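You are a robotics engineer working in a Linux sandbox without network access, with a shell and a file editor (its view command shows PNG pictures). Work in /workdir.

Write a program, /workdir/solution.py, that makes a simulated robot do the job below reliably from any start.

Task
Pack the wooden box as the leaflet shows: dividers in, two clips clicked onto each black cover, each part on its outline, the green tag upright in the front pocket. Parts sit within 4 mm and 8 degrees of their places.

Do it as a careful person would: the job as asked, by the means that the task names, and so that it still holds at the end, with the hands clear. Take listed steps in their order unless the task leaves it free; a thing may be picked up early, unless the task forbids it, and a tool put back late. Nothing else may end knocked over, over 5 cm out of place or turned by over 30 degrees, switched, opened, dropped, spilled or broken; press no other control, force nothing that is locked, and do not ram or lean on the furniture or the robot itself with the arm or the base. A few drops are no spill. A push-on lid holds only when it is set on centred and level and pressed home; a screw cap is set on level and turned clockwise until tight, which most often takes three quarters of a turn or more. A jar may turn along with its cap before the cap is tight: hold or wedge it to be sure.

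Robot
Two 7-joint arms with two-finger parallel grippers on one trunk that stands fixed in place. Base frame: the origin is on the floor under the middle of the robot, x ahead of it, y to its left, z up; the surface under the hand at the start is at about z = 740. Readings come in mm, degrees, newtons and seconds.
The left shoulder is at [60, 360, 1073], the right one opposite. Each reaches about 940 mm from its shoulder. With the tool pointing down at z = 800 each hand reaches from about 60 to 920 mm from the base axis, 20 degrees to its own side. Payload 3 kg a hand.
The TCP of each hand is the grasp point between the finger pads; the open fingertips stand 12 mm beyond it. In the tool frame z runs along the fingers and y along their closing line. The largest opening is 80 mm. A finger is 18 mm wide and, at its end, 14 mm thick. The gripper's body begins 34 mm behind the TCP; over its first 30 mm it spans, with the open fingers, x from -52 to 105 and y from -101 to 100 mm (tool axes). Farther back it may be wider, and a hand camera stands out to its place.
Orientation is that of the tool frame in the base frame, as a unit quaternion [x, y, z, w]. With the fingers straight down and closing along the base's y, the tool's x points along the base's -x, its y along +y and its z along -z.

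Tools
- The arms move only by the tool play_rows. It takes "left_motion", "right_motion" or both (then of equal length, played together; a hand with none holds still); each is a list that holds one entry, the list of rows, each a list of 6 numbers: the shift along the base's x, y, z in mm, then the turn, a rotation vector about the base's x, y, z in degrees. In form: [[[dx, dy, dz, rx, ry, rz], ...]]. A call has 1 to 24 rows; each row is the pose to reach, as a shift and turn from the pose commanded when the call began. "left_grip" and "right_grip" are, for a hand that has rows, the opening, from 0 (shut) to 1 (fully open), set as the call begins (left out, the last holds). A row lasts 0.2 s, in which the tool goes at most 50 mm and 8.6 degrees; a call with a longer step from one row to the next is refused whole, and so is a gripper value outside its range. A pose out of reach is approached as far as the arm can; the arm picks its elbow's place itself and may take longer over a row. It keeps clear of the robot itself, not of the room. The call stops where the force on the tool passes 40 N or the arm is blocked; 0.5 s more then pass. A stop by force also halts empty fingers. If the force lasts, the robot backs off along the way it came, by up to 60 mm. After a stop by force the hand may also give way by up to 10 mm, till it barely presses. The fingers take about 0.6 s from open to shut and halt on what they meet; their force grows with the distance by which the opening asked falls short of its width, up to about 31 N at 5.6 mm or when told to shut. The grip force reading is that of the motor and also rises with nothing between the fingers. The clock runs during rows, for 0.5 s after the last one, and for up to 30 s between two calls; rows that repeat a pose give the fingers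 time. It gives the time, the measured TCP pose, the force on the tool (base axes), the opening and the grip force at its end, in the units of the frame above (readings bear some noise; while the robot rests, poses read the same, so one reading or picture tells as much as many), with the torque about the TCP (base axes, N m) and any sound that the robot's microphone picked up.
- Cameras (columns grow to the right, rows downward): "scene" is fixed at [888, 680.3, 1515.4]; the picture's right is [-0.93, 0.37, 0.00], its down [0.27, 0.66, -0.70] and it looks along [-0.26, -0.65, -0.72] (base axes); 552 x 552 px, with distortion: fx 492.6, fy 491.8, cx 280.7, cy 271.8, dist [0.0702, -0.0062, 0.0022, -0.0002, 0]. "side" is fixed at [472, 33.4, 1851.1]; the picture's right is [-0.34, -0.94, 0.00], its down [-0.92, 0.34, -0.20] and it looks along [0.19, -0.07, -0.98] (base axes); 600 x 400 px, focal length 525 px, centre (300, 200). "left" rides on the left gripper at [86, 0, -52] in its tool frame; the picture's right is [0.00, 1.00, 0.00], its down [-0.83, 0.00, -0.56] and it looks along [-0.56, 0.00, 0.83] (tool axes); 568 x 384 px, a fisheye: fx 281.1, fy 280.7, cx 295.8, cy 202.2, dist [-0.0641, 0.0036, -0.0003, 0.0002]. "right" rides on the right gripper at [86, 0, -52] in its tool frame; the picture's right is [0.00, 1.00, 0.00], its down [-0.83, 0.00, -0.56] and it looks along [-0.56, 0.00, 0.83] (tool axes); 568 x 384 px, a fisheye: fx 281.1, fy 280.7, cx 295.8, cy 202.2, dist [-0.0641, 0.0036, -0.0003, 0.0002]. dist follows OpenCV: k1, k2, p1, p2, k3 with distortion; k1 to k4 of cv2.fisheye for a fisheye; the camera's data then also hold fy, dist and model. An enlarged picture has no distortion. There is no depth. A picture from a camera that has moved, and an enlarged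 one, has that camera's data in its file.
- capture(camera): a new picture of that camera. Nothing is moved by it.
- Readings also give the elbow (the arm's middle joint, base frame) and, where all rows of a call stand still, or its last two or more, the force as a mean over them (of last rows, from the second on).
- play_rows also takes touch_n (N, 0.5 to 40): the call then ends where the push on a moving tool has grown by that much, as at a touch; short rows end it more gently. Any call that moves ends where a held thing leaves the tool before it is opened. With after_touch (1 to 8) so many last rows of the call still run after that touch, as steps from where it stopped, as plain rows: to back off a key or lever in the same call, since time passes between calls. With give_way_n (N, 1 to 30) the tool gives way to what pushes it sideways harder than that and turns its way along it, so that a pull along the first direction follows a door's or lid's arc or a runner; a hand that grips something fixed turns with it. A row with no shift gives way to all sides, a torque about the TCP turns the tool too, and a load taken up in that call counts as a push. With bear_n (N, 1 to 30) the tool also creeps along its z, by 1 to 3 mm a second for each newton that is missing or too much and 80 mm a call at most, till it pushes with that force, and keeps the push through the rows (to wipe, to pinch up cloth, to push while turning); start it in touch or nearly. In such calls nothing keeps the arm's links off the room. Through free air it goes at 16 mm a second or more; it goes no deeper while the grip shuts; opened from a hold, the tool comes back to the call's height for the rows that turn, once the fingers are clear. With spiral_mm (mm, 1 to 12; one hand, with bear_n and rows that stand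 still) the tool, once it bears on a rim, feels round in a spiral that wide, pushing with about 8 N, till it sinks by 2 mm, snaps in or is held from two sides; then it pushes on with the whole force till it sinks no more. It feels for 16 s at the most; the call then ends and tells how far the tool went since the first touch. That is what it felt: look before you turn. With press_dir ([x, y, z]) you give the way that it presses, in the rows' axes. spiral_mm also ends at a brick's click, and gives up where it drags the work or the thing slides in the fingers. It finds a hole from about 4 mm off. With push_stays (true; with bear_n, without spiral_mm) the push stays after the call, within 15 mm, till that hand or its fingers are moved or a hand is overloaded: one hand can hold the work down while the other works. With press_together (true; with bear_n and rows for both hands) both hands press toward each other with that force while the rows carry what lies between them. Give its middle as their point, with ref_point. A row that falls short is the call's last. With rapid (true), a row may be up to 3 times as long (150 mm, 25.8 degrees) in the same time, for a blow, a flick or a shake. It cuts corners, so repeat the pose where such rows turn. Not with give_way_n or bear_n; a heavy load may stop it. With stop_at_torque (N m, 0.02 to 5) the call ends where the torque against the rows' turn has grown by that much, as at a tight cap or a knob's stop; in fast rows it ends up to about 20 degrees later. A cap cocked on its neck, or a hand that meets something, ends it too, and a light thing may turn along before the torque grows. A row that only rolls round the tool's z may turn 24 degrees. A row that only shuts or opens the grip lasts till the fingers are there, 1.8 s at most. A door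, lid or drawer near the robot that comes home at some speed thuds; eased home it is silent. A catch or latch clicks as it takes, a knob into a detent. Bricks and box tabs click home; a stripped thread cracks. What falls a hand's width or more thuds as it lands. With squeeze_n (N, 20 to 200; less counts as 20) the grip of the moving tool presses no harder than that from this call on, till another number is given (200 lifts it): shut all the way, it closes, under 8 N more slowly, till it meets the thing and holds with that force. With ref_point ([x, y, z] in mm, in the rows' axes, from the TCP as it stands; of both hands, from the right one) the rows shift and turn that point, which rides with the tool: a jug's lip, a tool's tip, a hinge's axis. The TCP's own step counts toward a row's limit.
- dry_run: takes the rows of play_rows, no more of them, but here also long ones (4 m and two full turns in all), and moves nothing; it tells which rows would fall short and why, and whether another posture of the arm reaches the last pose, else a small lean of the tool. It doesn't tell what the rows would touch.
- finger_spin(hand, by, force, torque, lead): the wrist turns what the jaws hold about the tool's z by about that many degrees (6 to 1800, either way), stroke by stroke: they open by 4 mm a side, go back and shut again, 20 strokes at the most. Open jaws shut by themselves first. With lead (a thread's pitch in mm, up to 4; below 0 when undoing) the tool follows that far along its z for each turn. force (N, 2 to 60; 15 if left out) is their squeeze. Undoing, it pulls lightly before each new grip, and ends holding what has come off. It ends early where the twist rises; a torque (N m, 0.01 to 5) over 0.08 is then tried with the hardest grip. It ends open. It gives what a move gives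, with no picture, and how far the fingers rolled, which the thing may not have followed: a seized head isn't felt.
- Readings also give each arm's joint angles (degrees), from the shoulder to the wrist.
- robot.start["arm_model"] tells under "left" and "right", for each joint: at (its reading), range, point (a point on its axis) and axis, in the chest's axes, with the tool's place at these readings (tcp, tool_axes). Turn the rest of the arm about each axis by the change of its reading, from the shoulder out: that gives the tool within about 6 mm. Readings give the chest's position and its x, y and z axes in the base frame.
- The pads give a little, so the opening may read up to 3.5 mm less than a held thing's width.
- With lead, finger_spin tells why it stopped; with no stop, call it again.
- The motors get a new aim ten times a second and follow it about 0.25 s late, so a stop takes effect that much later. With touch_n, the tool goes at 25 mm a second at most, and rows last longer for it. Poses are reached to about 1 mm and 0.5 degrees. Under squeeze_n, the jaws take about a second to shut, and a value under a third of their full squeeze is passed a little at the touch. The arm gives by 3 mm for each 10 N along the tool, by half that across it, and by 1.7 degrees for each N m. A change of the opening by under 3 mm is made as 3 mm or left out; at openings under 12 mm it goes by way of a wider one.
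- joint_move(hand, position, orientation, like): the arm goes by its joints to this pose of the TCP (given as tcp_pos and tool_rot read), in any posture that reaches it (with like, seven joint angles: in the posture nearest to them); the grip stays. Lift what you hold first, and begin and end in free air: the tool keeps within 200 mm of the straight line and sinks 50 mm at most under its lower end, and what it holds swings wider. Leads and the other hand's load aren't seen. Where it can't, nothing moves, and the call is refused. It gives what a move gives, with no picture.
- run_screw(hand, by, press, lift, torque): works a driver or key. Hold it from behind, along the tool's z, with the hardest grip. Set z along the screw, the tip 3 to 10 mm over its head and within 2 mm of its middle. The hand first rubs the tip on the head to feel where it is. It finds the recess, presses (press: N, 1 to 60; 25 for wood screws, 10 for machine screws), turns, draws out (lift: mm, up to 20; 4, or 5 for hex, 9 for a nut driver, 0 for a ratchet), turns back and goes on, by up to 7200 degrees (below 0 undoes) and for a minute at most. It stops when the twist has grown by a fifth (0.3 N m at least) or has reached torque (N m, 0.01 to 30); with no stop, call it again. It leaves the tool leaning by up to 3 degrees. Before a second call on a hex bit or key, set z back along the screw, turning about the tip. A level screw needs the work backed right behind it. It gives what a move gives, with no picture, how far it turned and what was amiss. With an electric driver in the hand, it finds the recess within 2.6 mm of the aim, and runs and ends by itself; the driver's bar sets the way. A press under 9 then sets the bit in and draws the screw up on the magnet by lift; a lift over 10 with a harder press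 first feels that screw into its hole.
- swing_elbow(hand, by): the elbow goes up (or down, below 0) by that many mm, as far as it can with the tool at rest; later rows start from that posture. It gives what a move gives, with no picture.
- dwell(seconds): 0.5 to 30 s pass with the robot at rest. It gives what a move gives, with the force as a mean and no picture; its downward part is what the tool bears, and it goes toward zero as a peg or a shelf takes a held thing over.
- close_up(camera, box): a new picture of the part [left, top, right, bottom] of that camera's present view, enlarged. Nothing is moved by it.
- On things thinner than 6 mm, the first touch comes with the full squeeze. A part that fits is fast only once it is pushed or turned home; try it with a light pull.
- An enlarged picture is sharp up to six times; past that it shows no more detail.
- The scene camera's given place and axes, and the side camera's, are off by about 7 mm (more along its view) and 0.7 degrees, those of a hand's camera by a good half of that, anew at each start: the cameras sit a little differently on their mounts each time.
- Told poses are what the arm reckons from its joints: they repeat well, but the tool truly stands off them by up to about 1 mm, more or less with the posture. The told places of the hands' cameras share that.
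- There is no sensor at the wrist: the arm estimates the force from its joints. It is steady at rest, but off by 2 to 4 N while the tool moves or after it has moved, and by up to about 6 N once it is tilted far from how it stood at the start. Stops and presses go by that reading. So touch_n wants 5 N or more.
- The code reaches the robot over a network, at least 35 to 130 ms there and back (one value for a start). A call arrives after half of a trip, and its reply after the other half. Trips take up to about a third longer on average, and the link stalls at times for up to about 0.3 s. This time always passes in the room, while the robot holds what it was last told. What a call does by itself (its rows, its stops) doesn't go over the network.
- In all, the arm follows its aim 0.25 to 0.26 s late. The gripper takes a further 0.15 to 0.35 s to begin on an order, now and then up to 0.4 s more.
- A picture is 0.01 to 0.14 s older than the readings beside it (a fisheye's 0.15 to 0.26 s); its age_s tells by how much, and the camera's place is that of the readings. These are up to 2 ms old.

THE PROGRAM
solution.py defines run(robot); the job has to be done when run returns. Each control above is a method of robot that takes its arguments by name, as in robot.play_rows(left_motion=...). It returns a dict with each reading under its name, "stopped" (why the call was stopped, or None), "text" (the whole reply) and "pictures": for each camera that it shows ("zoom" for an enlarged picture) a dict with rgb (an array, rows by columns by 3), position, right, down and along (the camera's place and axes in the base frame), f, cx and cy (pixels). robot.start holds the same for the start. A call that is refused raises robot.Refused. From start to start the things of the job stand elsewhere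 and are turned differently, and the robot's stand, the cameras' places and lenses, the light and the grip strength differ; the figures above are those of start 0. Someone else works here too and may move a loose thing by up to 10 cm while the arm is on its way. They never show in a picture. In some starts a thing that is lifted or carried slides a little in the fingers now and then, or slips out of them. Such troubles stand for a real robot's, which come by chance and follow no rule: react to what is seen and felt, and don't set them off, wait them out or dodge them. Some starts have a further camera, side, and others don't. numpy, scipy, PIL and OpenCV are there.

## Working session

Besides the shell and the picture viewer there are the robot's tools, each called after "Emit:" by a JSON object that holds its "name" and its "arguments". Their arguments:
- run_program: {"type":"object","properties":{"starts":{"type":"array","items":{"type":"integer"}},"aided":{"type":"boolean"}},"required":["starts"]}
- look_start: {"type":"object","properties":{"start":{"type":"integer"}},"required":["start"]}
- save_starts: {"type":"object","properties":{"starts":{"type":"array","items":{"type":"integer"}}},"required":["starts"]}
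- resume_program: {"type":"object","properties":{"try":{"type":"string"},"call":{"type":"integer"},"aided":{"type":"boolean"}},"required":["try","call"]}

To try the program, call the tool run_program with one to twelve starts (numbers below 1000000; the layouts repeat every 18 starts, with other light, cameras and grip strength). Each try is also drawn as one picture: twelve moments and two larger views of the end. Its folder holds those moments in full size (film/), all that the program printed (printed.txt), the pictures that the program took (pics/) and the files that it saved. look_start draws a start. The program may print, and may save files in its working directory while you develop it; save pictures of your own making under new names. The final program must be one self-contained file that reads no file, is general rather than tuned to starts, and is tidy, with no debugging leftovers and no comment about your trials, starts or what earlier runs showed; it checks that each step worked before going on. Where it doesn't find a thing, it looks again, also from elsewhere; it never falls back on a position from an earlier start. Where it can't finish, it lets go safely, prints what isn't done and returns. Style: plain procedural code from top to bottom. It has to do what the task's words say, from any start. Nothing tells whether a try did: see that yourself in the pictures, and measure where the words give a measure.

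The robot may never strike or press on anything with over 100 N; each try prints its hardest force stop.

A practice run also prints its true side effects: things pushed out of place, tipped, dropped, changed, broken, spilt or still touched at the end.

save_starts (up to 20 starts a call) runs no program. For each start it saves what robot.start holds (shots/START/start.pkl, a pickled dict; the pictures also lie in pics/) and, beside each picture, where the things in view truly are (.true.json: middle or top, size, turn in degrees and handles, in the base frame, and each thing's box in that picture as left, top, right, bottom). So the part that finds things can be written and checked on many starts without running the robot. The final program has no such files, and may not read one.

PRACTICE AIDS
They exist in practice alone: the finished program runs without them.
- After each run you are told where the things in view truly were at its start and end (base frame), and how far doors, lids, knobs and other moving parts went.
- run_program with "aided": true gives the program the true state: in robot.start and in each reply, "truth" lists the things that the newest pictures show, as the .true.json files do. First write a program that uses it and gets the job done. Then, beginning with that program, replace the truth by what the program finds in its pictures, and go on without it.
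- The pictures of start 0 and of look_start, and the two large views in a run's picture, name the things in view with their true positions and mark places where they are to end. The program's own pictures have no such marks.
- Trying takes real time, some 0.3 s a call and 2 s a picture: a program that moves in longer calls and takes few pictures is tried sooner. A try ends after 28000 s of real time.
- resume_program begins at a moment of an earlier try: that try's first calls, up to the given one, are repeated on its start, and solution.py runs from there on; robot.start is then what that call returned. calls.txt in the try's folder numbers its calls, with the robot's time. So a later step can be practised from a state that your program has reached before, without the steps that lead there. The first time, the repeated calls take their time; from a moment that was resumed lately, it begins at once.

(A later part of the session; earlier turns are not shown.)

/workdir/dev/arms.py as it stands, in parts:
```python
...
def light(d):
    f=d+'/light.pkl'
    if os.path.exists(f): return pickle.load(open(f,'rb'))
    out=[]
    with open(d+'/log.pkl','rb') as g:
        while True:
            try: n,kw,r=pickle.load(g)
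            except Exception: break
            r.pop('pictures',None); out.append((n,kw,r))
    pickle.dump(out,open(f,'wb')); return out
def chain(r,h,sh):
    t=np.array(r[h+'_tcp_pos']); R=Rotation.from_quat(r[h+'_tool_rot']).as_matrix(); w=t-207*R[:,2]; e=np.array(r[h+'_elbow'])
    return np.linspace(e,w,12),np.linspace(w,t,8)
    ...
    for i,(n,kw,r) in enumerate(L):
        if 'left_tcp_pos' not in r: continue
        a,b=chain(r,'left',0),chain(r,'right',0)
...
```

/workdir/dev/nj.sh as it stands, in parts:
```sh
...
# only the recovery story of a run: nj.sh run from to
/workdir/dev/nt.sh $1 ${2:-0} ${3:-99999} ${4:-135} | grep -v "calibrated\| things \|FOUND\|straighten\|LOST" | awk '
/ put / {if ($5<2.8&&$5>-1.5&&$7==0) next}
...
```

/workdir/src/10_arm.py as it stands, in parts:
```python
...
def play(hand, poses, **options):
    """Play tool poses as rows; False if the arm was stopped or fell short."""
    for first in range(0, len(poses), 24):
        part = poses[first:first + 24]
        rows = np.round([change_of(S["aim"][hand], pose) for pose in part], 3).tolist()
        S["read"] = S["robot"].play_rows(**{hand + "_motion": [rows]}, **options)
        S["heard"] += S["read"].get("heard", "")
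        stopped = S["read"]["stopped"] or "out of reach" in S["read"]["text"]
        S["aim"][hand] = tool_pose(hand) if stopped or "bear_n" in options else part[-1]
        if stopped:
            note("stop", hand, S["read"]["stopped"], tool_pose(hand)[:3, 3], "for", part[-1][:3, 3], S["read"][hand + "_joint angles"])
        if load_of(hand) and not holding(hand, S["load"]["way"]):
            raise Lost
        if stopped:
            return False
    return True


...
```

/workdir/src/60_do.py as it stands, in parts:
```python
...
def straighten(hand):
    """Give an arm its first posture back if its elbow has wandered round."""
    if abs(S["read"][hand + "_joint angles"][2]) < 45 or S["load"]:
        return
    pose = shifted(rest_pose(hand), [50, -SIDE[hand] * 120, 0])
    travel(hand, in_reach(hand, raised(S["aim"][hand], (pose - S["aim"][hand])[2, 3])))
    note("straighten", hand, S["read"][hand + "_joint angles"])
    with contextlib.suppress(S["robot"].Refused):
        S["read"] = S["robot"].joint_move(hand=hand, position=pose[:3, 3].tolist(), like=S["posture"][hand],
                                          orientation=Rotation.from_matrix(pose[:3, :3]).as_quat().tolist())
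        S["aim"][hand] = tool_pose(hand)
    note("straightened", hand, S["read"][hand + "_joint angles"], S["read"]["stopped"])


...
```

```bash
cd /workdir && cat > /tmp/a.py <<'E'
import sys; sys.path.insert(0,'/workdir/dev')
from arms import *
import collections,re
for d in sorted(glob.glob('/workdir/runs/0[12]*')):
    if not os.path.exists(d+'/log.pkl') or d[14:17] not in('016','019','021','022'): continue
    L=light(d); seen=collections.Counter()
    for i,(n,kw,r) in enumerate(L):
        if 'left_tcp_pos' not in r: print(d[14:],i,r); continue
        t=r['text']
        for line in t.split('\n'):
            if ('out of reach' in line or 'blocked' in line or 'its limit' in line) and 'meet the other' not in line:
                key=re.sub(r'[-\d.]+','#',line); seen[key]+=1; h='left' if 'left' in line else 'right'
                if seen[key]<=2: print(d[14:],i,np.array(r[h+'_tcp_pos']),np.array(r[h+'_joint angles']),line.replace('hand out of reach, approached as far as the arm can','').replace('the commanded pose is now the measured one','').replace('(the readings are from after the stop)','').replace('(1 is at the shoulder)','')[:120])
E
python /tmp/a.py
```

```text
016_start126 4 {'stopped': None, 'text': 'taken', 'taken': '', 'truth': [{'name': 'wooden set box', 'centre': [710.0, -9.0, 769.0], 'size': [330.0, 247.0, 58.0], 'yaw': -93.0, 'tilt': 0, 'foot_top_z': [740.0, 798.0]}, {'name': 'long divider', 'centre': [695.0, 230.0, 769.0], 'size': [290.0, 4.0, 46.0], 'yaw': 0.0, 'tilt': 0, 'foot_top_z': [746.0, 792.0]}, {'name': 'short divider', 'centre': [695.0, 320.0, 769.0], 'size': [224.0, 4.0, 46.0], 'yaw': 0.0, 'tilt': 0, 'foot_top_z': [746.0, 792.0]}, {'name': 'short divider', 'centre': [695.0, 275.0, 769.0], 'size': [224.0, 4.0, 46.0], 'yaw': 0.0, 'tilt':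 0, 'foot_top_z': [746.0, 792.0]}, {'name': 'black trim cover', 'centre': [482.0, -122.0, 747.0], 'size': [42.0, 96.0, 15.0], 'yaw': -90.0, 'tilt': 0, 'foot_top_z': [740.0, 755.0]}, {'name': 'grey pull cup', 'centre': [470.0, -296.0, 755.0], 'size': [42.0, 94.0, 30.0], 'yaw': -59.0, 'tilt': 0, 'foot_top_z': [740.0, 770.0]}, {'name': 'silver switch bezel', 'centre': [612.0, -426.0, 748.0], 'size': [44.0, 96.0, 17.0], 'yaw': -13.0, 'tilt': 0, 'foot_top_z': [740.0, 757.0]}, {'name': 'black trim cover', 'centre': [715.0, -237.0, 747.0], 'size': [42.0, 96.0, 15.0], 'yaw': -71.0, 'tilt': 0, 'foot_top_z': [740.0, 755.0]}, {'name': 'grey pull cup', 'centre': [871.0, -305.0, 755.0], 'size': [42.0, 94.0, 30.0], 'yaw': 40.0, 'tilt': 0, 'foot_top_z': [740.0, 770.0]}, {'name': 'silver switch bezel', 'centre': [737.0, -361.0, 748.0], 'size': [44.0, 96.0, 17.0], 'yaw': 96.0, 'tilt': 0, 'foot_top_z': [740.0, 757.0]}, {'name': 'green lot tag', 'centre': [785.0, 405.0, 778.0], 'size': [60.0, 4.0, 64.0], 'yaw': -90.0, 'tilt': 0, 'foot_top_z': [746.0, 810.0]}, {'name': 'white cover clip', 'centre': [473.0, 287.0, 752.0], 'size': [20.0, 19.0, 24.0], 'yaw': -77.0, 'tilt': 0, 'foot_top_z': [740.0, 764.0]}, {'name': 'white cover clip', 'centre': [645.0, 444.0, 752.0], 'size': [20.0, 19.0, 24.0], 'yaw': -63.0, 'tilt': 0, 'foot_top_z': [740.0, 764.0]}, {'name': 'white cover clip', 'centre': [665.0, 386.0, 752.0], 'size': [20.0, 19.0, 24.0], 'yaw': -92.0, 'tilt': 0, 'foot_top_z': [740.0, 764.0]}, {'name': 'white cover clip', 'centre': [727.0, 401.0, 752.0], 'size': [20.0, 19.0, 24.0], 'yaw': 171.0, 'tilt': 0, 'foot_top_z': [740.0, 764.0]}, {'name': 'blue stock tote', 'centre': [670.0, 600.0, 777.0], 'size': [160.0, 270.0, 75.0], 'yaw': -90.0, 'tilt': 0, 'foot_top_z': [740.0, 815.0]}]}
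016_start126 6 {'stopped': None, 'text': 'taken', 'taken': '', 'truth': [{'name': 'wooden set box', 'centre': [710.0, -9.0, 769.0], 'size': [330.0, 247.0, 58.0], 'yaw': -93.0, 'tilt': 0, 'foot_top_z': [740.0, 798.0]}, {'name': 'long divider', 'centre': [695.0, 230.0, 769.0], 'size': [290.0, 4.0, 46.0], 'yaw': 0.0, 'tilt': 0, 'foot_top_z': [746.0, 792.0]}, {'name': 'short divider', 'centre': [695.0, 320.0, 769.0], 'size': [224.0, 4.0, 46.0], 'yaw': 0.0, 'tilt': 0, 'foot_top_z': [746.0, 792.0]}, {'name': 'short divider', 'centre': [695.0, 275.0, 769.0], 'size': [224.0, 4.0, 46.0], 'yaw': 0.0, 'tilt': 0, 'foot_top_z': [746.0, 792.0]}, {'name': 'black trim cover', 'centre': [482.0, -122.0, 747.0], 'size': [42.0, 96.0, 15.0], 'yaw': -90.0, 'tilt': 0, 'foot_top_z': [740.0, 755.0]}, {'name': 'grey pull cup', 'centre': [470.0, -296.0, 755.0], 'size': [42.0, 94.0, 30.0], 'yaw': -59.0, 'tilt': 0, 'foot_top_z': [740.0, 770.0]}, {'name': 'silver switch bezel', 'centre': [612.0, -426.0, 748.0], 'size': [44.0, 96.0, 17.0], 'yaw': -13.0, 'tilt': 0, 'foot_top_z': [740.0, 757.0]}, {'name': 'black trim cover', 'centre': [715.0, -237.0, 747.0], 'size': [42.0, 96.0, 15.0], 'yaw': -71.0, 'tilt': 0, 'foot_top_z': [740.0, 755.0]}, {'name': 'grey pull cup', 'centre': [871.0, -305.0, 755.0], 'size': [42.0, 94.0, 30.0], 'yaw': 40.0, 'tilt': 0, 'foot_top_z': [740.0, 770.0]}, {'name': 'silver switch bezel', 'centre': [737.0, -361.0, 748.0], 'size': [44.0, 96.0, 17.0], 'yaw': 96.0, 'tilt': 0, 'foot_top_z': [740.0, 757.0]}, {'name': 'green lot tag', 'centre': [785.0, 405.0, 778.0], 'size': [60.0, 4.0, 64.0], 'yaw': -90.0, 'tilt': 0, 'foot_top_z': [746.0, 810.0]}, {'name': 'white cover clip', 'centre': [473.0, 287.0, 752.0], 'size': [20.0, 19.0, 24.0], 'yaw': -77.0, 'tilt': 0, 'foot_top_z': [740.0, 764.0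]}, {'name': 'white cover clip', 'centre': [645.0, 444.0, 752.0], 'size': [20.0, 19.0, 24.0], 'yaw': -63.0, 'tilt': 0, 'foot_top_z': [740.0, 764.0]}, {'name': 'white cover clip', 'centre': [665.0, 386.0, 752.0], 'size': [20.0, 19.0, 24.0], 'yaw': -92.0, 'tilt': 0, 'foot_top_z': [740.0, 764.0]}, {'name': 'white cover clip', 'centre': [727.0, 401.0, 752.0], 'size': [20.0, 19.0, 24.0], 'yaw': 171.0, 'tilt': 0, 'foot_top_z': [740.0, 764.0]}, {'name': 'blue stock tote', 'centre': [670.0, -600.0, 777.0], 'size': [160.0, 270.0, 75.0], 'yaw': -90.0, 'tilt': 0, 'foot_top_z': [740.0, 815.0]}]}
016_start126 8 {'stopped': None, 'text': 'taken', 'taken': '', 'truth': [{'name': 'wooden set box', 'centre': [710.0, -9.0, 769.0], 'size': [330.0, 247.0, 58.0], 'yaw': -93.0, 'tilt': 0, 'foot_top_z': [740.0, 798.0]}, {'name': 'long divider', 'centre': [695.0, 230.0, 769.0], 'size': [290.0, 4.0, 46.0], 'yaw': 0.0, 'tilt': 0, 'foot_top_z': [746.0, 792.0]}, {'name': 'short divider', 'centre': [695.0, 320.0, 769.0], 'size': [224.0, 4.0, 46.0], 'yaw': 0.0, 'tilt': 0, 'foot_top_z': [746.0, 792.0]}, {'name': 'short divider', 'centre': [695.0, 275.0, 769.0], 'size': [224.0, 4.0, 46.0], 'yaw': 0.0, 'tilt': 0, 'foot_top_z': [746.0, 792.0]}, {'name': 'black trim cover', 'centre': [482.0, -122.0, 747.0], 'size': [42.0, 96.0, 15.0], 'yaw': -90.0, 'tilt': 0, 'foot_top_z': [740.0, 755.0]}, {'name': 'grey pull cup', 'centre': [470.0, -296.0, 755.0], 'size': [42.0, 94.0, 30.0], 'yaw': -59.0, 'tilt': 0, 'foot_top_z': [740.0, 770.0]}, {'name': 'silver switch bezel', 'centre': [612.0, -426.0, 748.0], 'size': [44.0, 96.0, 17.0], 'yaw': -13.0, 'tilt': 0, 'foot_top_z': [740.0, 757.0]}, {'name': 'black trim cover', 'centre': [715.0, -237.0, 747.0], 'size': [42.0, 96.0, 15.0], 'yaw': -71.0, 'tilt': 0, 'foot_top_z':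 [740.0, 755.0]}, {'name': 'grey pull cup', 'centre': [871.0, -305.0, 755.0], 'size': [42.0, 94.0, 30.0], 'yaw': 40.0, 'tilt': 0, 'foot_top_z': [740.0, 770.0]}, {'name': 'silver switch bezel', 'centre': [737.0, -361.0, 748.0], 'size': [44.0, 96.0, 17.0], 'yaw': 96.0, 'tilt': 0, 'foot_top_z': [740.0, 757.0]}, {'name': 'green lot tag', 'centre': [785.0, 405.0, 778.0], 'size': [60.0, 4.0, 64.0], 'yaw': -90.0, 'tilt': 0, 'foot_top_z': [746.0, 810.0]}, {'name': 'white cover clip', 'centre': [473.0, 287.0, 752.0], 'size': [20.0, 19.0, 24.0], 'yaw': -77.0, 'tilt': 0, 'foot_top_z': [740.0, 764.0]}, {'name': 'white cover clip', 'centre': [645.0, 444.0, 752.0], 'size': [20.0, 19.0, 24.0], 'yaw': -63.0, 'tilt': 0, 'foot_top_z': [740.0, 764.0]}, {'name': 'white cover clip', 'centre': [665.0, 386.0, 752.0], 'size': [20.0, 19.0, 24.0], 'yaw': -92.0, 'tilt': 0, 'foot_top_z': [740.0, 764.0]}, {'name': 'white cover clip', 'centre': [727.0, 401.0, 752.0], 'size': [20.0, 19.0, 24.0], 'yaw': 171.0, 'tilt': 0, 'foot_top_z': [740.0, 764.0]}, {'name': 'blue stock tote', 'centre': [670.0, -600.0, 777.0], 'size': [160.0, 270.0, 75.0], 'yaw': -90.0, 'tilt': 0, 'foot_top_z': [740.0, 815.0]}]}
016_start126 10 {'stopped': None, 'text': 'taken', 'taken': '', 'truth': [{'name': 'wooden set box', 'centre': [710.0, -9.0, 769.0], 'size': [330.0, 247.0, 58.0], 'yaw': -93.0, 'tilt': 0, 'foot_top_z': [740.0, 798.0]}, {'name': 'long divider', 'centre': [695.0, 230.0, 769.0], 'size': [290.0, 4.0, 46.0], 'yaw': 0.0, 'tilt': 0, 'foot_top_z': [746.0, 792.0]}, {'name': 'short divider', 'centre': [695.0, 320.0, 769.0], 'size': [224.0, 4.0, 46.0], 'yaw': 0.0, 'tilt': 0, 'foot_top_z': [746.0, 792.0]}, {'name': 'short divider', 'centre': [695.0, 275.0, 769.0], 'size': [224.0, 4.0, 46.0], 'yaw': 0.0, 'tilt': 0, 'foot_top_z':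 [746.0, 792.0]}, {'name': 'black trim cover', 'centre': [482.0, -122.0, 747.0], 'size': [42.0, 96.0, 15.0], 'yaw': -90.0, 'tilt': 0, 'foot_top_z': [740.0, 755.0]}, {'name': 'grey pull cup', 'centre': [470.0, -296.0, 755.0], 'size': [42.0, 94.0, 30.0], 'yaw': -59.0, 'tilt': 0, 'foot_top_z': [740.0, 770.0]}, {'name': 'silver switch bezel', 'centre': [612.0, -426.0, 748.0], 'size': [44.0, 96.0, 17.0], 'yaw': -13.0, 'tilt': 0, 'foot_top_z': [740.0, 757.0]}, {'name': 'black trim cover', 'centre': [715.0, -237.0, 747.0], 'size': [42.0, 96.0, 15.0], 'yaw': -71.0, 'tilt': 0, 'foot_top_z': [740.0, 755.0]}, {'name': 'grey pull cup', 'centre': [871.0, -305.0, 755.0], 'size': [42.0, 94.0, 30.0], 'yaw': 40.0, 'tilt': 0, 'foot_top_z': [740.0, 770.0]}, {'name': 'silver switch bezel', 'centre': [737.0, -361.0, 748.0], 'size': [44.0, 96.0, 17.0], 'yaw': 96.0, 'tilt': 0, 'foot_top_z': [740.0, 757.0]}, {'name': 'green lot tag', 'centre': [785.0, 405.0, 778.0], 'size': [60.0, 4.0, 64.0], 'yaw': -90.0, 'tilt': 0, 'foot_top_z': [746.0, 810.0]}, {'name': 'white cover clip', 'centre': [473.0, 287.0, 752.0], 'size': [20.0, 19.0, 24.0], 'yaw': -77.0, 'tilt': 0, 'foot_top_z': [740.0, 764.0]}, {'name': 'white cover clip', 'centre': [645.0, 444.0, 752.0], 'size': [20.0, 19.0, 24.0], 'yaw': -63.0, 'tilt': 0, 'foot_top_z': [740.0, 764.0]}, {'name': 'white cover clip', 'centre': [665.0, 386.0, 752.0], 'size': [20.0, 19.0, 24.0], 'yaw': -92.0, 'tilt': 0, 'foot_top_z': [740.0, 764.0]}, {'name': 'white cover clip', 'centre': [727.0, 401.0, 752.0], 'size': [20.0, 19.0, 24.0], 'yaw': 171.0, 'tilt': 0, 'foot_top_z': [740.0, 764.0]}, {'name': 'leaflet', 'centre': [1015.0, -22.0, 873.0], 'size': [420.0, 193.0, 265.0], 'yaw': -93.0, 'tilt': 0, 'foot_top_z': [740.0, 1005.0]}]}
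016_start126 12 {'stopped': None, 'text': 'taken', 'taken': '', 'truth': [{'name': 'wooden set box', 'centre': [710.0, -9.0, 769.0], 'size': [330.0, 247.0, 58.0], 'yaw': -93.0, 'tilt': 0, 'foot_top_z': [740.0, 798.0]}, {'name': 'long divider', 'centre': [695.0, 230.0, 769.0], 'size': [290.0, 4.0, 46.0], 'yaw': 0.0, 'tilt': 0, 'foot_top_z': [746.0, 792.0]}, {'name': 'short divider', 'centre': [695.0, 320.0, 769.0], 'size': [224.0, 4.0, 46.0], 'yaw': 0.0, 'tilt': 0, 'foot_top_z': [746.0, 792.0]}, {'name': 'short divider', 'centre': [695.0, 275.0, 769.0], 'size': [224.0, 4.0, 46.0], 'yaw': 0.0, 'tilt': 0, 'foot_top_z': [746.0, 792.0]}, {'name': 'black trim cover', 'centre': [482.0, -122.0, 747.0], 'size': [42.0, 96.0, 15.0], 'yaw': -90.0, 'tilt': 0, 'foot_top_z': [740.0, 755.0]}, {'name': 'grey pull cup', 'centre': [470.0, -296.0, 755.0], 'size': [42.0, 94.0, 30.0], 'yaw': -59.0, 'tilt': 0, 'foot_top_z': [740.0, 770.0]}, {'name': 'silver switch bezel', 'centre': [612.0, -426.0, 748.0], 'size': [44.0, 96.0, 17.0], 'yaw': -13.0, 'tilt': 0, 'foot_top_z': [740.0, 757.0]}, {'name': 'black trim cover', 'centre': [715.0, -237.0, 747.0], 'size': [42.0, 96.0, 15.0], 'yaw': -71.0, 'tilt': 0, 'foot_top_z': [740.0, 755.0]}, {'name': 'grey pull cup', 'centre': [871.0, -305.0, 755.0], 'size': [42.0, 94.0, 30.0], 'yaw': 40.0, 'tilt': 0, 'foot_top_z': [740.0, 770.0]}, {'name': 'silver switch bezel', 'centre': [737.0, -361.0, 748.0], 'size': [44.0, 96.0, 17.0], 'yaw': 96.0, 'tilt': 0, 'foot_top_z': [740.0, 757.0]}, {'name': 'green lot tag', 'centre': [785.0, 405.0, 778.0], 'size': [60.0, 4.0, 64.0], 'yaw': -90.0, 'tilt': 0, 'foot_top_z': [746.0, 810.0]}, {'name': 'white cover clip', 'centre': [473.0, 287.0, 752.0], 'size': [20.0, 19.0, 24.0], 'yaw': -77.0, 'tilt': 0, 'foot_top_z': [740.0, 764.0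]}, {'name': 'white cover clip', 'centre': [645.0, 444.0, 752.0], 'size': [20.0, 19.0, 24.0], 'yaw': -63.0, 'tilt': 0, 'foot_top_z': [740.0, 764.0]}, {'name': 'white cover clip', 'centre': [665.0, 386.0, 752.0], 'size': [20.0, 19.0, 24.0], 'yaw': -92.0, 'tilt': 0, 'foot_top_z': [740.0, 764.0]}, {'name': 'white cover clip', 'centre': [727.0, 401.0, 752.0], 'size': [20.0, 19.0, 24.0], 'yaw': 171.0, 'tilt': 0, 'foot_top_z': [740.0, 764.0]}, {'name': 'blue stock tote', 'centre': [670.0, -600.0, 777.0], 'size': [160.0, 270.0, 75.0], 'yaw': -90.0, 'tilt': 0, 'foot_top_z': [740.0, 815.0]}]}
016_start126 14 {'stopped': None, 'text': 'taken', 'taken': '', 'truth': [{'name': 'wooden set box', 'centre': [710.0, -9.0, 769.0], 'size': [330.0, 247.0, 58.0], 'yaw': -93.0, 'tilt': 0, 'foot_top_z': [740.0, 798.0]}, {'name': 'long divider', 'centre': [695.0, 230.0, 769.0], 'size': [290.0, 4.0, 46.0], 'yaw': 0.0, 'tilt': 0, 'foot_top_z': [746.0, 792.0]}, {'name': 'short divider', 'centre': [695.0, 320.0, 769.0], 'size': [224.0, 4.0, 46.0], 'yaw': 0.0, 'tilt': 0, 'foot_top_z': [746.0, 792.0]}, {'name': 'short divider', 'centre': [695.0, 275.0, 769.0], 'size': [224.0, 4.0, 46.0], 'yaw': 0.0, 'tilt': 0, 'foot_top_z': [746.0, 792.0]}, {'name': 'black trim cover', 'centre': [482.0, -122.0, 747.0], 'size': [42.0, 96.0, 15.0], 'yaw': -90.0, 'tilt': 0, 'foot_top_z': [740.0, 755.0]}, {'name': 'grey pull cup', 'centre': [470.0, -296.0, 755.0], 'size': [42.0, 94.0, 30.0], 'yaw': -59.0, 'tilt': 0, 'foot_top_z': [740.0, 770.0]}, {'name': 'silver switch bezel', 'centre': [612.0, -426.0, 748.0], 'size': [44.0, 96.0, 17.0], 'yaw': -13.0, 'tilt': 0, 'foot_top_z': [740.0, 757.0]}, {'name': 'black trim cover', 'centre': [715.0, -237.0, 747.0], 'size': [42.0, 96.0, 15.0], 'yaw': -71.0, 'tilt': 0, 'foot_top_z':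 [740.0, 755.0]}, {'name': 'grey pull cup', 'centre': [871.0, -305.0, 755.0], 'size': [42.0, 94.0, 30.0], 'yaw': 40.0, 'tilt': 0, 'foot_top_z': [740.0, 770.0]}, {'name': 'silver switch bezel', 'centre': [737.0, -361.0, 748.0], 'size': [44.0, 96.0, 17.0], 'yaw': 96.0, 'tilt': 0, 'foot_top_z': [740.0, 757.0]}, {'name': 'green lot tag', 'centre': [785.0, 405.0, 778.0], 'size': [60.0, 4.0, 64.0], 'yaw': -90.0, 'tilt': 0, 'foot_top_z': [746.0, 810.0]}, {'name': 'white cover clip', 'centre': [473.0, 287.0, 752.0], 'size': [20.0, 19.0, 24.0], 'yaw': -77.0, 'tilt': 0, 'foot_top_z': [740.0, 764.0]}, {'name': 'white cover clip', 'centre': [645.0, 444.0, 752.0], 'size': [20.0, 19.0, 24.0], 'yaw': -63.0, 'tilt': 0, 'foot_top_z': [740.0, 764.0]}, {'name': 'white cover clip', 'centre': [665.0, 386.0, 752.0], 'size': [20.0, 19.0, 24.0], 'yaw': -92.0, 'tilt': 0, 'foot_top_z': [740.0, 764.0]}, {'name': 'white cover clip', 'centre': [727.0, 401.0, 752.0], 'size': [20.0, 19.0, 24.0], 'yaw': 171.0, 'tilt': 0, 'foot_top_z': [740.0, 764.0]}, {'name': 'blue stock tote', 'centre': [670.0, 600.0, 777.0], 'size': [160.0, 270.0, 75.0], 'yaw': -90.0, 'tilt': 0, 'foot_top_z': [740.0, 815.0]}]}
016_start126 18 {'stopped': None, 'text': 'taken', 'taken': '', 'truth': [{'name': 'wooden set box', 'centre': [710.0, -9.0, 769.0], 'size': [330.0, 247.0, 58.0], 'yaw': -93.0, 'tilt': 0, 'foot_top_z': [740.0, 798.0]}, {'name': 'long divider', 'centre': [695.0, 230.0, 769.0], 'size': [290.0, 4.0, 46.0], 'yaw': 0.0, 'tilt': 0, 'foot_top_z': [746.0, 792.0]}, {'name': 'short divider', 'centre': [695.0, 320.0, 769.0], 'size': [224.0, 4.0, 46.0], 'yaw': 0.0, 'tilt': 0, 'foot_top_z': [746.0, 792.0]}, {'name': 'short divider', 'centre': [695.0, 275.0, 769.0], 'size': [224.0, 4.0, 46.0], 'yaw': 0.0, 'tilt': 0, 'foot_top_z':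 [746.0, 792.0]}, {'name': 'black trim cover', 'centre': [482.0, -122.0, 747.0], 'size': [42.0, 96.0, 15.0], 'yaw': -90.0, 'tilt': 0, 'foot_top_z': [740.0, 755.0]}, {'name': 'grey pull cup', 'centre': [470.0, -296.0, 755.0], 'size': [42.0, 94.0, 30.0], 'yaw': -59.0, 'tilt': 0, 'foot_top_z': [740.0, 770.0]}, {'name': 'silver switch bezel', 'centre': [612.0, -426.0, 748.0], 'size': [44.0, 96.0, 17.0], 'yaw': -13.0, 'tilt': 0, 'foot_top_z': [740.0, 757.0]}, {'name': 'black trim cover', 'centre': [715.0, -237.0, 747.0], 'size': [42.0, 96.0, 15.0], 'yaw': -71.0, 'tilt': 0, 'foot_top_z': [740.0, 755.0]}, {'name': 'grey pull cup', 'centre': [871.0, -305.0, 755.0], 'size': [42.0, 94.0, 30.0], 'yaw': 40.0, 'tilt': 0, 'foot_top_z': [740.0, 770.0]}, {'name': 'silver switch bezel', 'centre': [737.0, -361.0, 748.0], 'size': [44.0, 96.0, 17.0], 'yaw': 96.0, 'tilt': 0, 'foot_top_z': [740.0, 757.0]}, {'name': 'green lot tag', 'centre': [785.0, 405.0, 778.0], 'size': [60.0, 4.0, 64.0], 'yaw': -90.0, 'tilt': 0, 'foot_top_z': [746.0, 810.0]}, {'name': 'white cover clip', 'centre': [473.0, 287.0, 752.0], 'size': [20.0, 19.0, 24.0], 'yaw': -77.0, 'tilt': 0, 'foot_top_z': [740.0, 764.0]}, {'name': 'white cover clip', 'centre': [645.0, 444.0, 752.0], 'size': [20.0, 19.0, 24.0], 'yaw': -63.0, 'tilt': 0, 'foot_top_z': [740.0, 764.0]}, {'name': 'white cover clip', 'centre': [665.0, 386.0, 752.0], 'size': [20.0, 19.0, 24.0], 'yaw': -92.0, 'tilt': 0, 'foot_top_z': [740.0, 764.0]}, {'name': 'white cover clip', 'centre': [727.0, 401.0, 752.0], 'size': [20.0, 19.0, 24.0], 'yaw': 171.0, 'tilt': 0, 'foot_top_z': [740.0, 764.0]}, {'name': 'blue stock tote', 'centre': [670.0, -600.0, 777.0], 'size': [160.0, 270.0, 75.0], 'yaw': -90.0, 'tilt': 0, 'foot_top_z': [740.0, 815.0]}]}
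< truncated lines 8-6634 >
...n': ''}
022_start154 2249 {'stopped': None, 'text': '0.84 times; it has an f, cx and cy of its own', '0.84 times; it has an f, cx and cy of its own': ''}
022_start154 2250 {'stopped': None, 'text': 'taken', 'taken': ''}
022_start154 2259 {'stopped': None, 'text': '0.84 times; it has an f, cx and cy of its own', '0.84 times; it has an f, cx and cy of its own': ''}
022_start155 4 {'stopped': None, 'text': 'taken', 'taken': ''}
022_start155 6 {'stopped': None, 'text': 'taken', 'taken': ''}
022_start155 8 {'stopped': None, 'text': 'taken', 'taken': ''}
022_start155 10 {'stopped': None, 'text': 'taken', 'taken': ''}
022_start155 12 {'stopped': None, 'text': 'taken', 'taken': ''}
022_start155 14 {'stopped': None, 'text': 'taken', 'taken': ''}
022_start155 18 {'stopped': None, 'text': 'taken', 'taken': ''}
022_start155 20 {'stopped': None, 'text': 'taken', 'taken': ''}
022_start155 22 {'stopped': None, 'text': 'taken', 'taken': ''}
022_start155 24 {'stopped': None, 'text': 'taken', 'taken': ''}
022_start155 26 {'stopped': None, 'text': 'taken', 'taken': ''}
022_start155 28 {'stopped': None, 'text': 'taken', 'taken': ''}
022_start155 30 {'stopped': None, 'text': '1.05 times; it has an f, cx and cy of its own', '1.05 times; it has an f, cx and cy of its own': ''}
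022_start155 32 {'stopped': None, 'text': '1.05 times; it has an f, cx and cy of its own', '1.05 times; it has an f, cx and cy of its own': ''}
022_start155 34 {'stopped': None, 'text': '1.05 times; it has an f, cx and cy of its own', '1.05 times; it has an f, cx and cy of its own': ''}
022_start155 36 {'stopped': None, 'text': '1.05 times; it has an f, cx and cy of its own', '1.05 times; it has an f, cx and cy of its own': ''}
022_start155 39 {'stopped': None, 'text': '1.05 times; it has an f, cx and cy of its own', '1.05 times; it has an f, cx and cy of its own': ''}
022_start155 41 {'stopped': None, 'text': '1.05 times; it has an f, cx and cy of its own', '1.05 times; it has an f, cx and cy of its own': ''}
022_start155 43 {'stopped': None, 'text': '1.05 times; it has an f, cx and cy of its own', '1.05 times; it has an f, cx and cy of its own': ''}
022_start155 45 {'stopped': None, 'text': '1.05 times; it has an f, cx and cy of its own', '1.05 times; it has an f, cx and cy of its own': ''}
022_start155 48 {'stopped': None, 'text': '0.83 times; it has an f, cx and cy of its own', '0.83 times; it has an f, cx and cy of its own': ''}
022_start155 56 {'stopped': None, 'text': 'taken', 'taken': ''}
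022_start155 74 {'stopped': None, 'text': '0.83 times; it has an f, cx and cy of its own', '0.83 times; it has an f, cx and cy of its own': ''}
022_start155 82 {'stopped': None, 'text': 'taken', 'taken': ''}
022_start155 100 {'stopped': None, 'text': '0.83 times; it has an f, cx and cy of its own', '0.83 times; it has an f, cx and cy of its own': ''}
022_start155 108 {'stopped': None, 'text': 'taken', 'taken': ''}
022_start155 128 {'stopped': None, 'text': '1.29 times; it has an f, cx and cy of its own', '1.29 times; it has an f, cx and cy of its own': ''}
022_start155 135 {'stopped': None, 'text': '0.84 times; it has an f, cx and cy of its own', '0.84 times; it has an f, cx and cy of its own': ''}
022_start155 136 {'stopped': None, 'text': 'taken', 'taken': ''}
022_start155 149 {'stopped': None, 'text': 'taken', 'taken': ''}
022_start155 150 {'stopped': None, 'text': '1.57 times; it has an f, cx and cy of its own', '1.57 times; it has an f, cx and cy of its own': ''}
022_start155 153 {'stopped': None, 'text': '1.29 times; it has an f, cx and cy of its own', '1.29 times; it has an f, cx and cy of its own': ''}
022_start155 160 {'stopped': None, 'text': '0.84 times; it has an f, cx and cy of its own', '0.84 times; it has an f, cx and cy of its own': ''}
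022_start155 161 {'stopped': None, 'text': 'taken', 'taken': ''}
022_start155 174 {'stopped': None, 'text': 'taken', 'taken': ''}
022_start155 175 {'stopped': None, 'text': '1.58 times; it has an f, cx and cy of its own', '1.58 times; it has an f, cx and cy of its own': ''}
022_start155 181 {'stopped': None, 'text': '4.87 times; it has an f, cx and cy of its own', '4.87 times; it has an f, cx and cy of its own': ''}
022_start155 188 {'stopped': None, 'text': '2.83 times; it has an f, cx and cy of its own', '2.83 times; it has an f, cx and cy of its own': ''}
022_start155 189 {'stopped': None, 'text': 'taken', 'taken': ''}
022_start155 190 {'stopped': None, 'text': '1.24 times; it has an f, cx and cy of its own', '1.24 times; it has an f, cx and cy of its own': ''}
022_start155 191 {'stopped': None, 'text': '5.67 times; it has an f, cx and cy of its own', '5.67 times; it has an f, cx and cy of its own': ''}
022_start155 226 {'stopped': None, 'text': 'taken', 'taken': ''}
022_start155 227 {'stopped': None, 'text': '5.27 times; it has an f, cx and cy of its own', '5.27 times; it has an f, cx and cy of its own': ''}
022_start155 230 {'stopped': None, 'text': '4.84 times; it has an f, cx and cy of its own', '4.84 times; it has an f, cx and cy of its own': ''}
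022_start155 237 {'stopped': None, 'text': '2.83 times; it has an f, cx and cy of its own', '2.83 times; it has an f, cx and cy of its own': ''}
022_start155 238 {'stopped': None, 'text': 'taken', 'taken': ''}
022_start155 239 {'stopped': None, 'text': '1.02 times; it has an f, cx and cy of its own', '1.02 times; it has an f, cx and cy of its own': ''}
022_start155 240 {'stopped': None, 'text': '5.55 times; it has an f, cx and cy of its own', '5.55 times; it has an f, cx and cy of its own': ''}
022_start155 274 {'stopped': None, 'text': 'taken', 'taken': ''}
022_start155 275 {'stopped': None, 'text': '5.21 times; it has an f, cx and cy of its own', '5.21 times; it has an f, cx and cy of its own': ''}
022_start155 278 {'stopped': None, 'text': 'taken', 'taken': ''}
022_start155 279 {'stopped': None, 'text': '1.61 times; it has an f, cx and cy of its own', '1.61 times; it has an f, cx and cy of its own': ''}
022_start155 283 {'stopped': None, 'text': '4.93 times; it has an f, cx and cy of its own', '4.93 times; it has an f, cx and cy of its own': ''}
022_start155 292 {'stopped': None, 'text': 'taken', 'taken': ''}
022_start155 294 {'stopped': None, 'text': 'taken', 'taken': ''}
022_start155 296 {'stopped': None, 'text': 'taken', 'taken': ''}
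022_start155 300 {'stopped': None, 'text': '3.79 times; it has an f, cx and cy of its own', '3.79 times; it has an f, cx and cy of its own': ''}
022_start155 302 {'stopped': None, 'text': '3.79 times; it has an f, cx and cy of its own', '3.79 times; it has an f, cx and cy of its own': ''}
022_start155 304 {'stopped': None, 'text': '3.84 times; it has an f, cx and cy of its own', '3.84 times; it has an f, cx and cy of its own': ''}
022_start155 306 {'stopped': None, 'text': '3.85 times; it has an f, cx and cy of its own', '3.85 times; it has an f, cx and cy of its own': ''}
022_start155 309 {'stopped': None, 'text': '4.88 times; it has an f, cx and cy of its own', '4.88 times; it has an f, cx and cy of its own': ''}
022_start155 317 {'stopped': None, 'text': '2.83 times; it has an f, cx and cy of its own', '2.83 times; it has an f, cx and cy of its own': ''}
022_start155 318 {'stopped': None, 'text': 'taken', 'taken': ''}
022_start155 319 {'stopped': None, 'text': '1.27 times; it has an f, cx and cy of its own', '1.27 times; it has an f, cx and cy of its own': ''}
022_start155 321 {'stopped': None, 'text': '2.83 times; it has an f, cx and cy of its own', '2.83 times; it has an f, cx and cy of its own': ''}
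022_start155 322 {'stopped': None, 'text': 'taken', 'taken': ''}
022_start155 323 {'stopped': None, 'text': '1.41 times; it has an f, cx and cy of its own', '1.41 times; it has an f, cx and cy of its own': ''}
022_start155 324 {'stopped': None, 'text': '6.13 times; it has an f, cx and cy of its own', '6.13 times; it has an f, cx and cy of its own': ''}
022_start155 361 {'stopped': None, 'text': 'taken', 'taken': ''}
022_start155 362 {'stopped': None, 'text': '5.19 times; it has an f, cx and cy of its own', '5.19 times; it has an f, cx and cy of its own': ''}
022_start155 365 {'stopped': None, 'text': '4.89 times; it has an f, cx and cy of its own', '4.89 times; it has an f, cx and cy of its own': ''}
022_start155 372 {'stopped': None, 'text': '2.83 times; it has an f, cx and cy of its own', '2.83 times; it has an f, cx and cy of its own': ''}
022_start155 373 {'stopped': None, 'text': 'taken', 'taken': ''}
022_start155 374 {'stopped': None, 'text': '1.02 times; it has an f, cx and cy of its own', '1.02 times; it has an f, cx and cy of its own': ''}
022_start155 375 {'stopped': None, 'text': '5.61 times; it has an f, cx and cy of its own', '5.61 times; it has an f, cx and cy of its own': ''}
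022_start155 411 {'stopped': None, 'text': 'taken', 'taken': ''}
022_start155 412 {'stopped': None, 'text': '5.17 times; it has an f, cx and cy of its own', '5.17 times; it has an f, cx and cy of its own': ''}
022_start155 415 {'stopped': None, 'text': 'taken', 'taken': ''}
022_start155 416 {'stopped': None, 'text': '1.61 times; it has an f, cx and cy of its own', '1.61 times; it has an f, cx and cy of its own': ''}
022_start155 421 {'stopped': None, 'text': '1.37 times; it has an f, cx and cy of its own', '1.37 times; it has an f, cx and cy of its own': ''}
022_start155 429 {'stopped': None, 'text': '0.84 times; it has an f, cx and cy of its own', '0.84 times; it has an f, cx and cy of its own': ''}
022_start155 430 {'stopped': None, 'text': 'taken', 'taken': ''}
022_start155 443 {'stopped': None, 'text': 'taken', 'taken': ''}
022_start155 444 {'stopped': None, 'text': '1.49 times; it has an f, cx and cy of its own', '1.49 times; it has an f, cx and cy of its own': ''}
022_start155 447 {'stopped': None, 'text': '1.36 times; it has an f, cx and cy of its own', '1.36 times; it has an f, cx and cy of its own': ''}
022_start155 454 {'stopped': None, 'text': '0.84 times; it has an f, cx and cy of its own', '0.84 times; it has an f, cx and cy of its own': ''}
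022_start155 455 {'stopped': None, 'text': 'taken', 'taken': ''}
022_start155 468 {'stopped': None, 'text': 'taken', 'taken': ''}
022_start155 469 {'stopped': None, 'text': '1.50 times; it has an f, cx and cy of its own', '1.50 times; it has an f, cx and cy of its own': ''}
022_start155 472 {'stopped': None, 'text': '1.26 times; it has an f, cx and cy of its own', '1.26 times; it has an f, cx and cy of its own': ''}
022_start155 479 {'stopped': None, 'text': '0.84 times; it has an f, cx and cy of its own', '0.84 times; it has an f, cx and cy of its own': ''}
022_start155 480 {'stopped': None, 'text': 'taken', 'taken': ''}
022_start155 493 {'stopped': None, 'text': 'taken', 'taken': ''}
022_start155 494 {'stopped': None, 'text': '1.56 times; it has an f, cx and cy of its own', '1.56 times; it has an f, cx and cy of its own': ''}
022_start155 497 {'stopped': None, 'text': '1.26 times; it has an f, cx and cy of its own', '1.26 times; it has an f, cx and cy of its own': ''}
022_start155 504 {'stopped': None, 'text': '0.84 times; it has an f, cx and cy of its own', '0.84 times; it has an f, cx and cy of its own': ''}
022_start155 505 {'stopped': None, 'text': 'taken', 'taken': ''}
022_start155 518 {'stopped': None, 'text': 'taken', 'taken': ''}
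022_start155 519 {'stopped': None, 'text': '1.56 times; it has an f, cx and cy of its own', '1.56 times; it has an f, cx and cy of its own': ''}
022_start155 523 {'stopped': None, 'text': '2.51 times; it has an f, cx and cy of its own', '2.51 times; it has an f, cx and cy of its own': ''}
022_start155 531 {'stopped': None, 'text': '1.47 times; it has an f, cx and cy of its own', '1.47 times; it has an f, cx and cy of its own': ''}
022_start155 532 {'stopped': None, 'text': 'taken', 'taken': ''}
022_start155 544 {'stopped': None, 'text': 'taken', 'taken': ''}
022_start155 545 {'stopped': None, 'text': '2.07 times; it has an f, cx and cy of its own', '2.07 times; it has an f, cx and cy of its own': ''}
022_start155 549 {'stopped': None, 'text': 'taken', 'taken': ''}
022_start155 550 {'stopped': None, 'text': '1.57 times; it has an f, cx and cy of its own', '1.57 times; it has an f, cx and cy of its own': ''}
022_start155 553 {'stopped': None, 'text': 'taken', 'taken': ''}
022_start155 554 {'stopped': None, 'text': '1.57 times; it has an f, cx and cy of its own', '1.57 times; it has an f, cx and cy of its own': ''}
022_start155 557 {'stopped': None, 'text': 'taken', 'taken': ''}
022_start155 558 {'stopped': None, 'text': '1.56 times; it has an f, cx and cy of its own', '1.56 times; it has an f, cx and cy of its own': ''}
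022_start155 561 {'stopped': None, 'text': 'taken', 'taken': ''}
022_start155 562 {'stopped': None, 'text': '1.56 times; it has an f, cx and cy of its own', '1.56 times; it has an f, cx and cy of its own': ''}
022_start155 565 {'stopped': None, 'text': 'taken', 'taken': ''}
022_start155 566 {'stopped': None, 'text': '1.50 times; it has an f, cx and cy of its own', '1.50 times; it has an f, cx and cy of its own': ''}
022_start155 569 {'stopped': None, 'text': 'taken', 'taken': ''}
022_start155 570 {'stopped': None, 'text': '1.49 times; it has an f, cx and cy of its own', '1.49 times; it has an f, cx and cy of its own': ''}
```

```bash
cd /workdir && sed -i "s/if 'left_tcp_pos' not in r: print(d\[14:\],i,r); continue/if 'left_tcp_pos' not in r: continue/" /tmp/a.py && python /tmp/a.py | cut -c1-210 | head -40
```

```text
016_start129 44 [727. -40. 920.] [ 29.  70.   8.  27. -10.  90. -15.] left : row 7 (row 7: the arm is stretched; short by 2.0 mm and 4.0 degrees)
016_start132 35 [717.  56. 920.] [ 35.  69.  -6.  29.   2.  89. -21.] right : row 7 (row 7: the arm is stretched; short by 2.0 mm and 7.0 degrees)
016_start135 44 [690. -96. 920.] [ 34.  72.  10.  25. -12.  91. -18.] left : row 7 (row 7: the arm is stretched; short by 2.0 mm and 7.0 degrees)
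019_start140 327 [690. 521. 762.] [-26.  45.  12. 101. -15.  35. -47.] stopped in row 1 (left hand): the force on the tool passed its limit at 40 N ; 
019_start142 41 [ 625. -168.  950.] [ 37.  70.  26.  26. -26.  94. -19.] left : row 5 (row 5: the arm is stretched; short by 5.0 mm and 7.0 degrees)
019_start142 45 [ 629. -172.  919.] [ 40.  72.  18.  25. -20.  91. -24.] left : row 6 (row 6: the arm is stretched; short by 2.0 mm and 7.0 degrees)
019_start142 848 [ 493.  389. 1040.] [ 78. -50. -71. 132. -43.  82.  38.] stopped in row 22 (left hand): the arm was blocked; 
019_start142 900 [ 491.  391. 1040.] [ 78. -50. -70. 133. -42.  82.  37.] stopped in row 2 (left hand): the arm was blocked; 
019_start142 919 [ 535.  293. 1040.] [100. -59. -76. 126. -51.  85.  64.] stopped in row 19 (left hand): the arm was blocked (forearm on something outside); 
019_start142 972 [ 528.  307. 1040.] [ 97. -59. -75. 127. -51.  86.  61.] stopped in row 3 (left hand): the arm was blocked (forearm on something outside); 
019_start143 45 [ 574. -224.  920.] [ 51.  72.  -6.  24.   3.  92. -21.] left : row 7 (row 7: the arm is stretched; short by 2.0 mm and 7.0 degrees)
019_start143 345 [518. -92. 844.] [164. -94. -90. 100. -94.  90. -20.] left : row 14 (row 14: joint 1 at its end ; short by 5.0 mm and 0.0 degrees)
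019_start143 349 [518. -91. 853.] [164. -91. -91. 100. -91.  89. -20.] left : row 2 (row 2: joint 1 at its end ; short by 13.0 mm and 0.0 degrees)
019_start143 407 [508. -94. 842.] [164. -99. -87. 102. -98.  95. -10.] left : row 8 (row 8: joint 1, 2 at its end ; short by 17.0 mm and 1.0 degrees)
019_start143 411 [508. -94. 854.] [164. -97. -87. 102. -96.  94. -10.] left : row 2 (row 2: joint 1, 2 at its end ; short by 12.0 mm and 1.0 degrees)
019_start143 1602 [ 486.  257. 1040.] [105. -70. -70. 132. -59.  97.  28.] stopped in row 23 (left hand): the arm was blocked (forearm on something outside); 
021_start15 1038 [662. 181. 862.] [ 39.  77.   8.  25.  -4.  78. -83.] right : row 3 (row 3: the arm is stretched; short by 4.0 mm and 3.0 degrees)
021_start15 1039 [664. 183. 861.] [ 39.  73.   6.  32.  -1.  73. -78.] right : row 2 (row 2: the arm is stretched; short by 5.0 mm and 3.0 degrees)
021_start3 44 [726. -41. 920.] [ 30.  72.   8.  24. -10.  92. -19.] left : row 7 (row 7: the arm is stretched; short by 2.0 mm and 7.0 degrees)
021_start4 194 [632. 111. 820.] [  25.   54.   20.   76.  -20.   53. -118.] stopped in row 4 (right hand): the force on the tool passed its limit at 40 N ; 
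021_start4 1276 [663. 335. 806.] [ -4.  34.   7. 111. -18.  39.  51.] stopped in row 2 (left hand): the force on the tool passed its limit at 50 N ; 
021_start4 1278 [665. 337. 806.] [ -3.  35.   7. 110. -19.  41.  51.] stopped in row 2 (left hand): the force on the tool passed its limit at 45 N ; 
022_start150 1146 [716. 280. 838.] [ 40.  44. -37. 100.  36.  48. -14.] stopped in row 9 (left hand): the force on the tool passed its limit at 40 N ; 
022_start150 1147 [719. 279. 838.] [ 39.  45. -36.  99.  35.  47. -14.] stopped in row 4 (left hand): the force on the tool passed its limit at 43 N ; 
022_start151 473 [766. -28. 836.] [ 31.  78. -10.  25.  -2.  84.  33.] right : row 1 (row 1: the arm is stretched; short by 4.0 mm and 0.0 degrees)
022_start151 474 [766. -27. 810.] [ 31.  79. -11.  27.  -1.  81.  33.] right : row 14 (row 14: the arm is stretched; short by 3.0 mm and 0.0 degrees)
022_start154 204 [ 519. -247. 1040.] [ 41.  46.  22.  56. -15.  80.  28.] stopped in row 23 (left hand): the force on the tool passed its limit at 40 N  (hand on the other arm); 
022_start154 206 [ 467. -451. 1034.] [ 11. -15. -22. 138.  -6.  67.  -5.] stopped in row 5 (right hand): the force on the tool passed its limit at 40 N  (hand on the other arm); 
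022_start154 208 [ 522. -262. 1012.] [ 42.  51.  21.  53. -16.  78.  28.] stopped in row 5 (left hand): the force on the tool passed its limit at 40 N ; 
```

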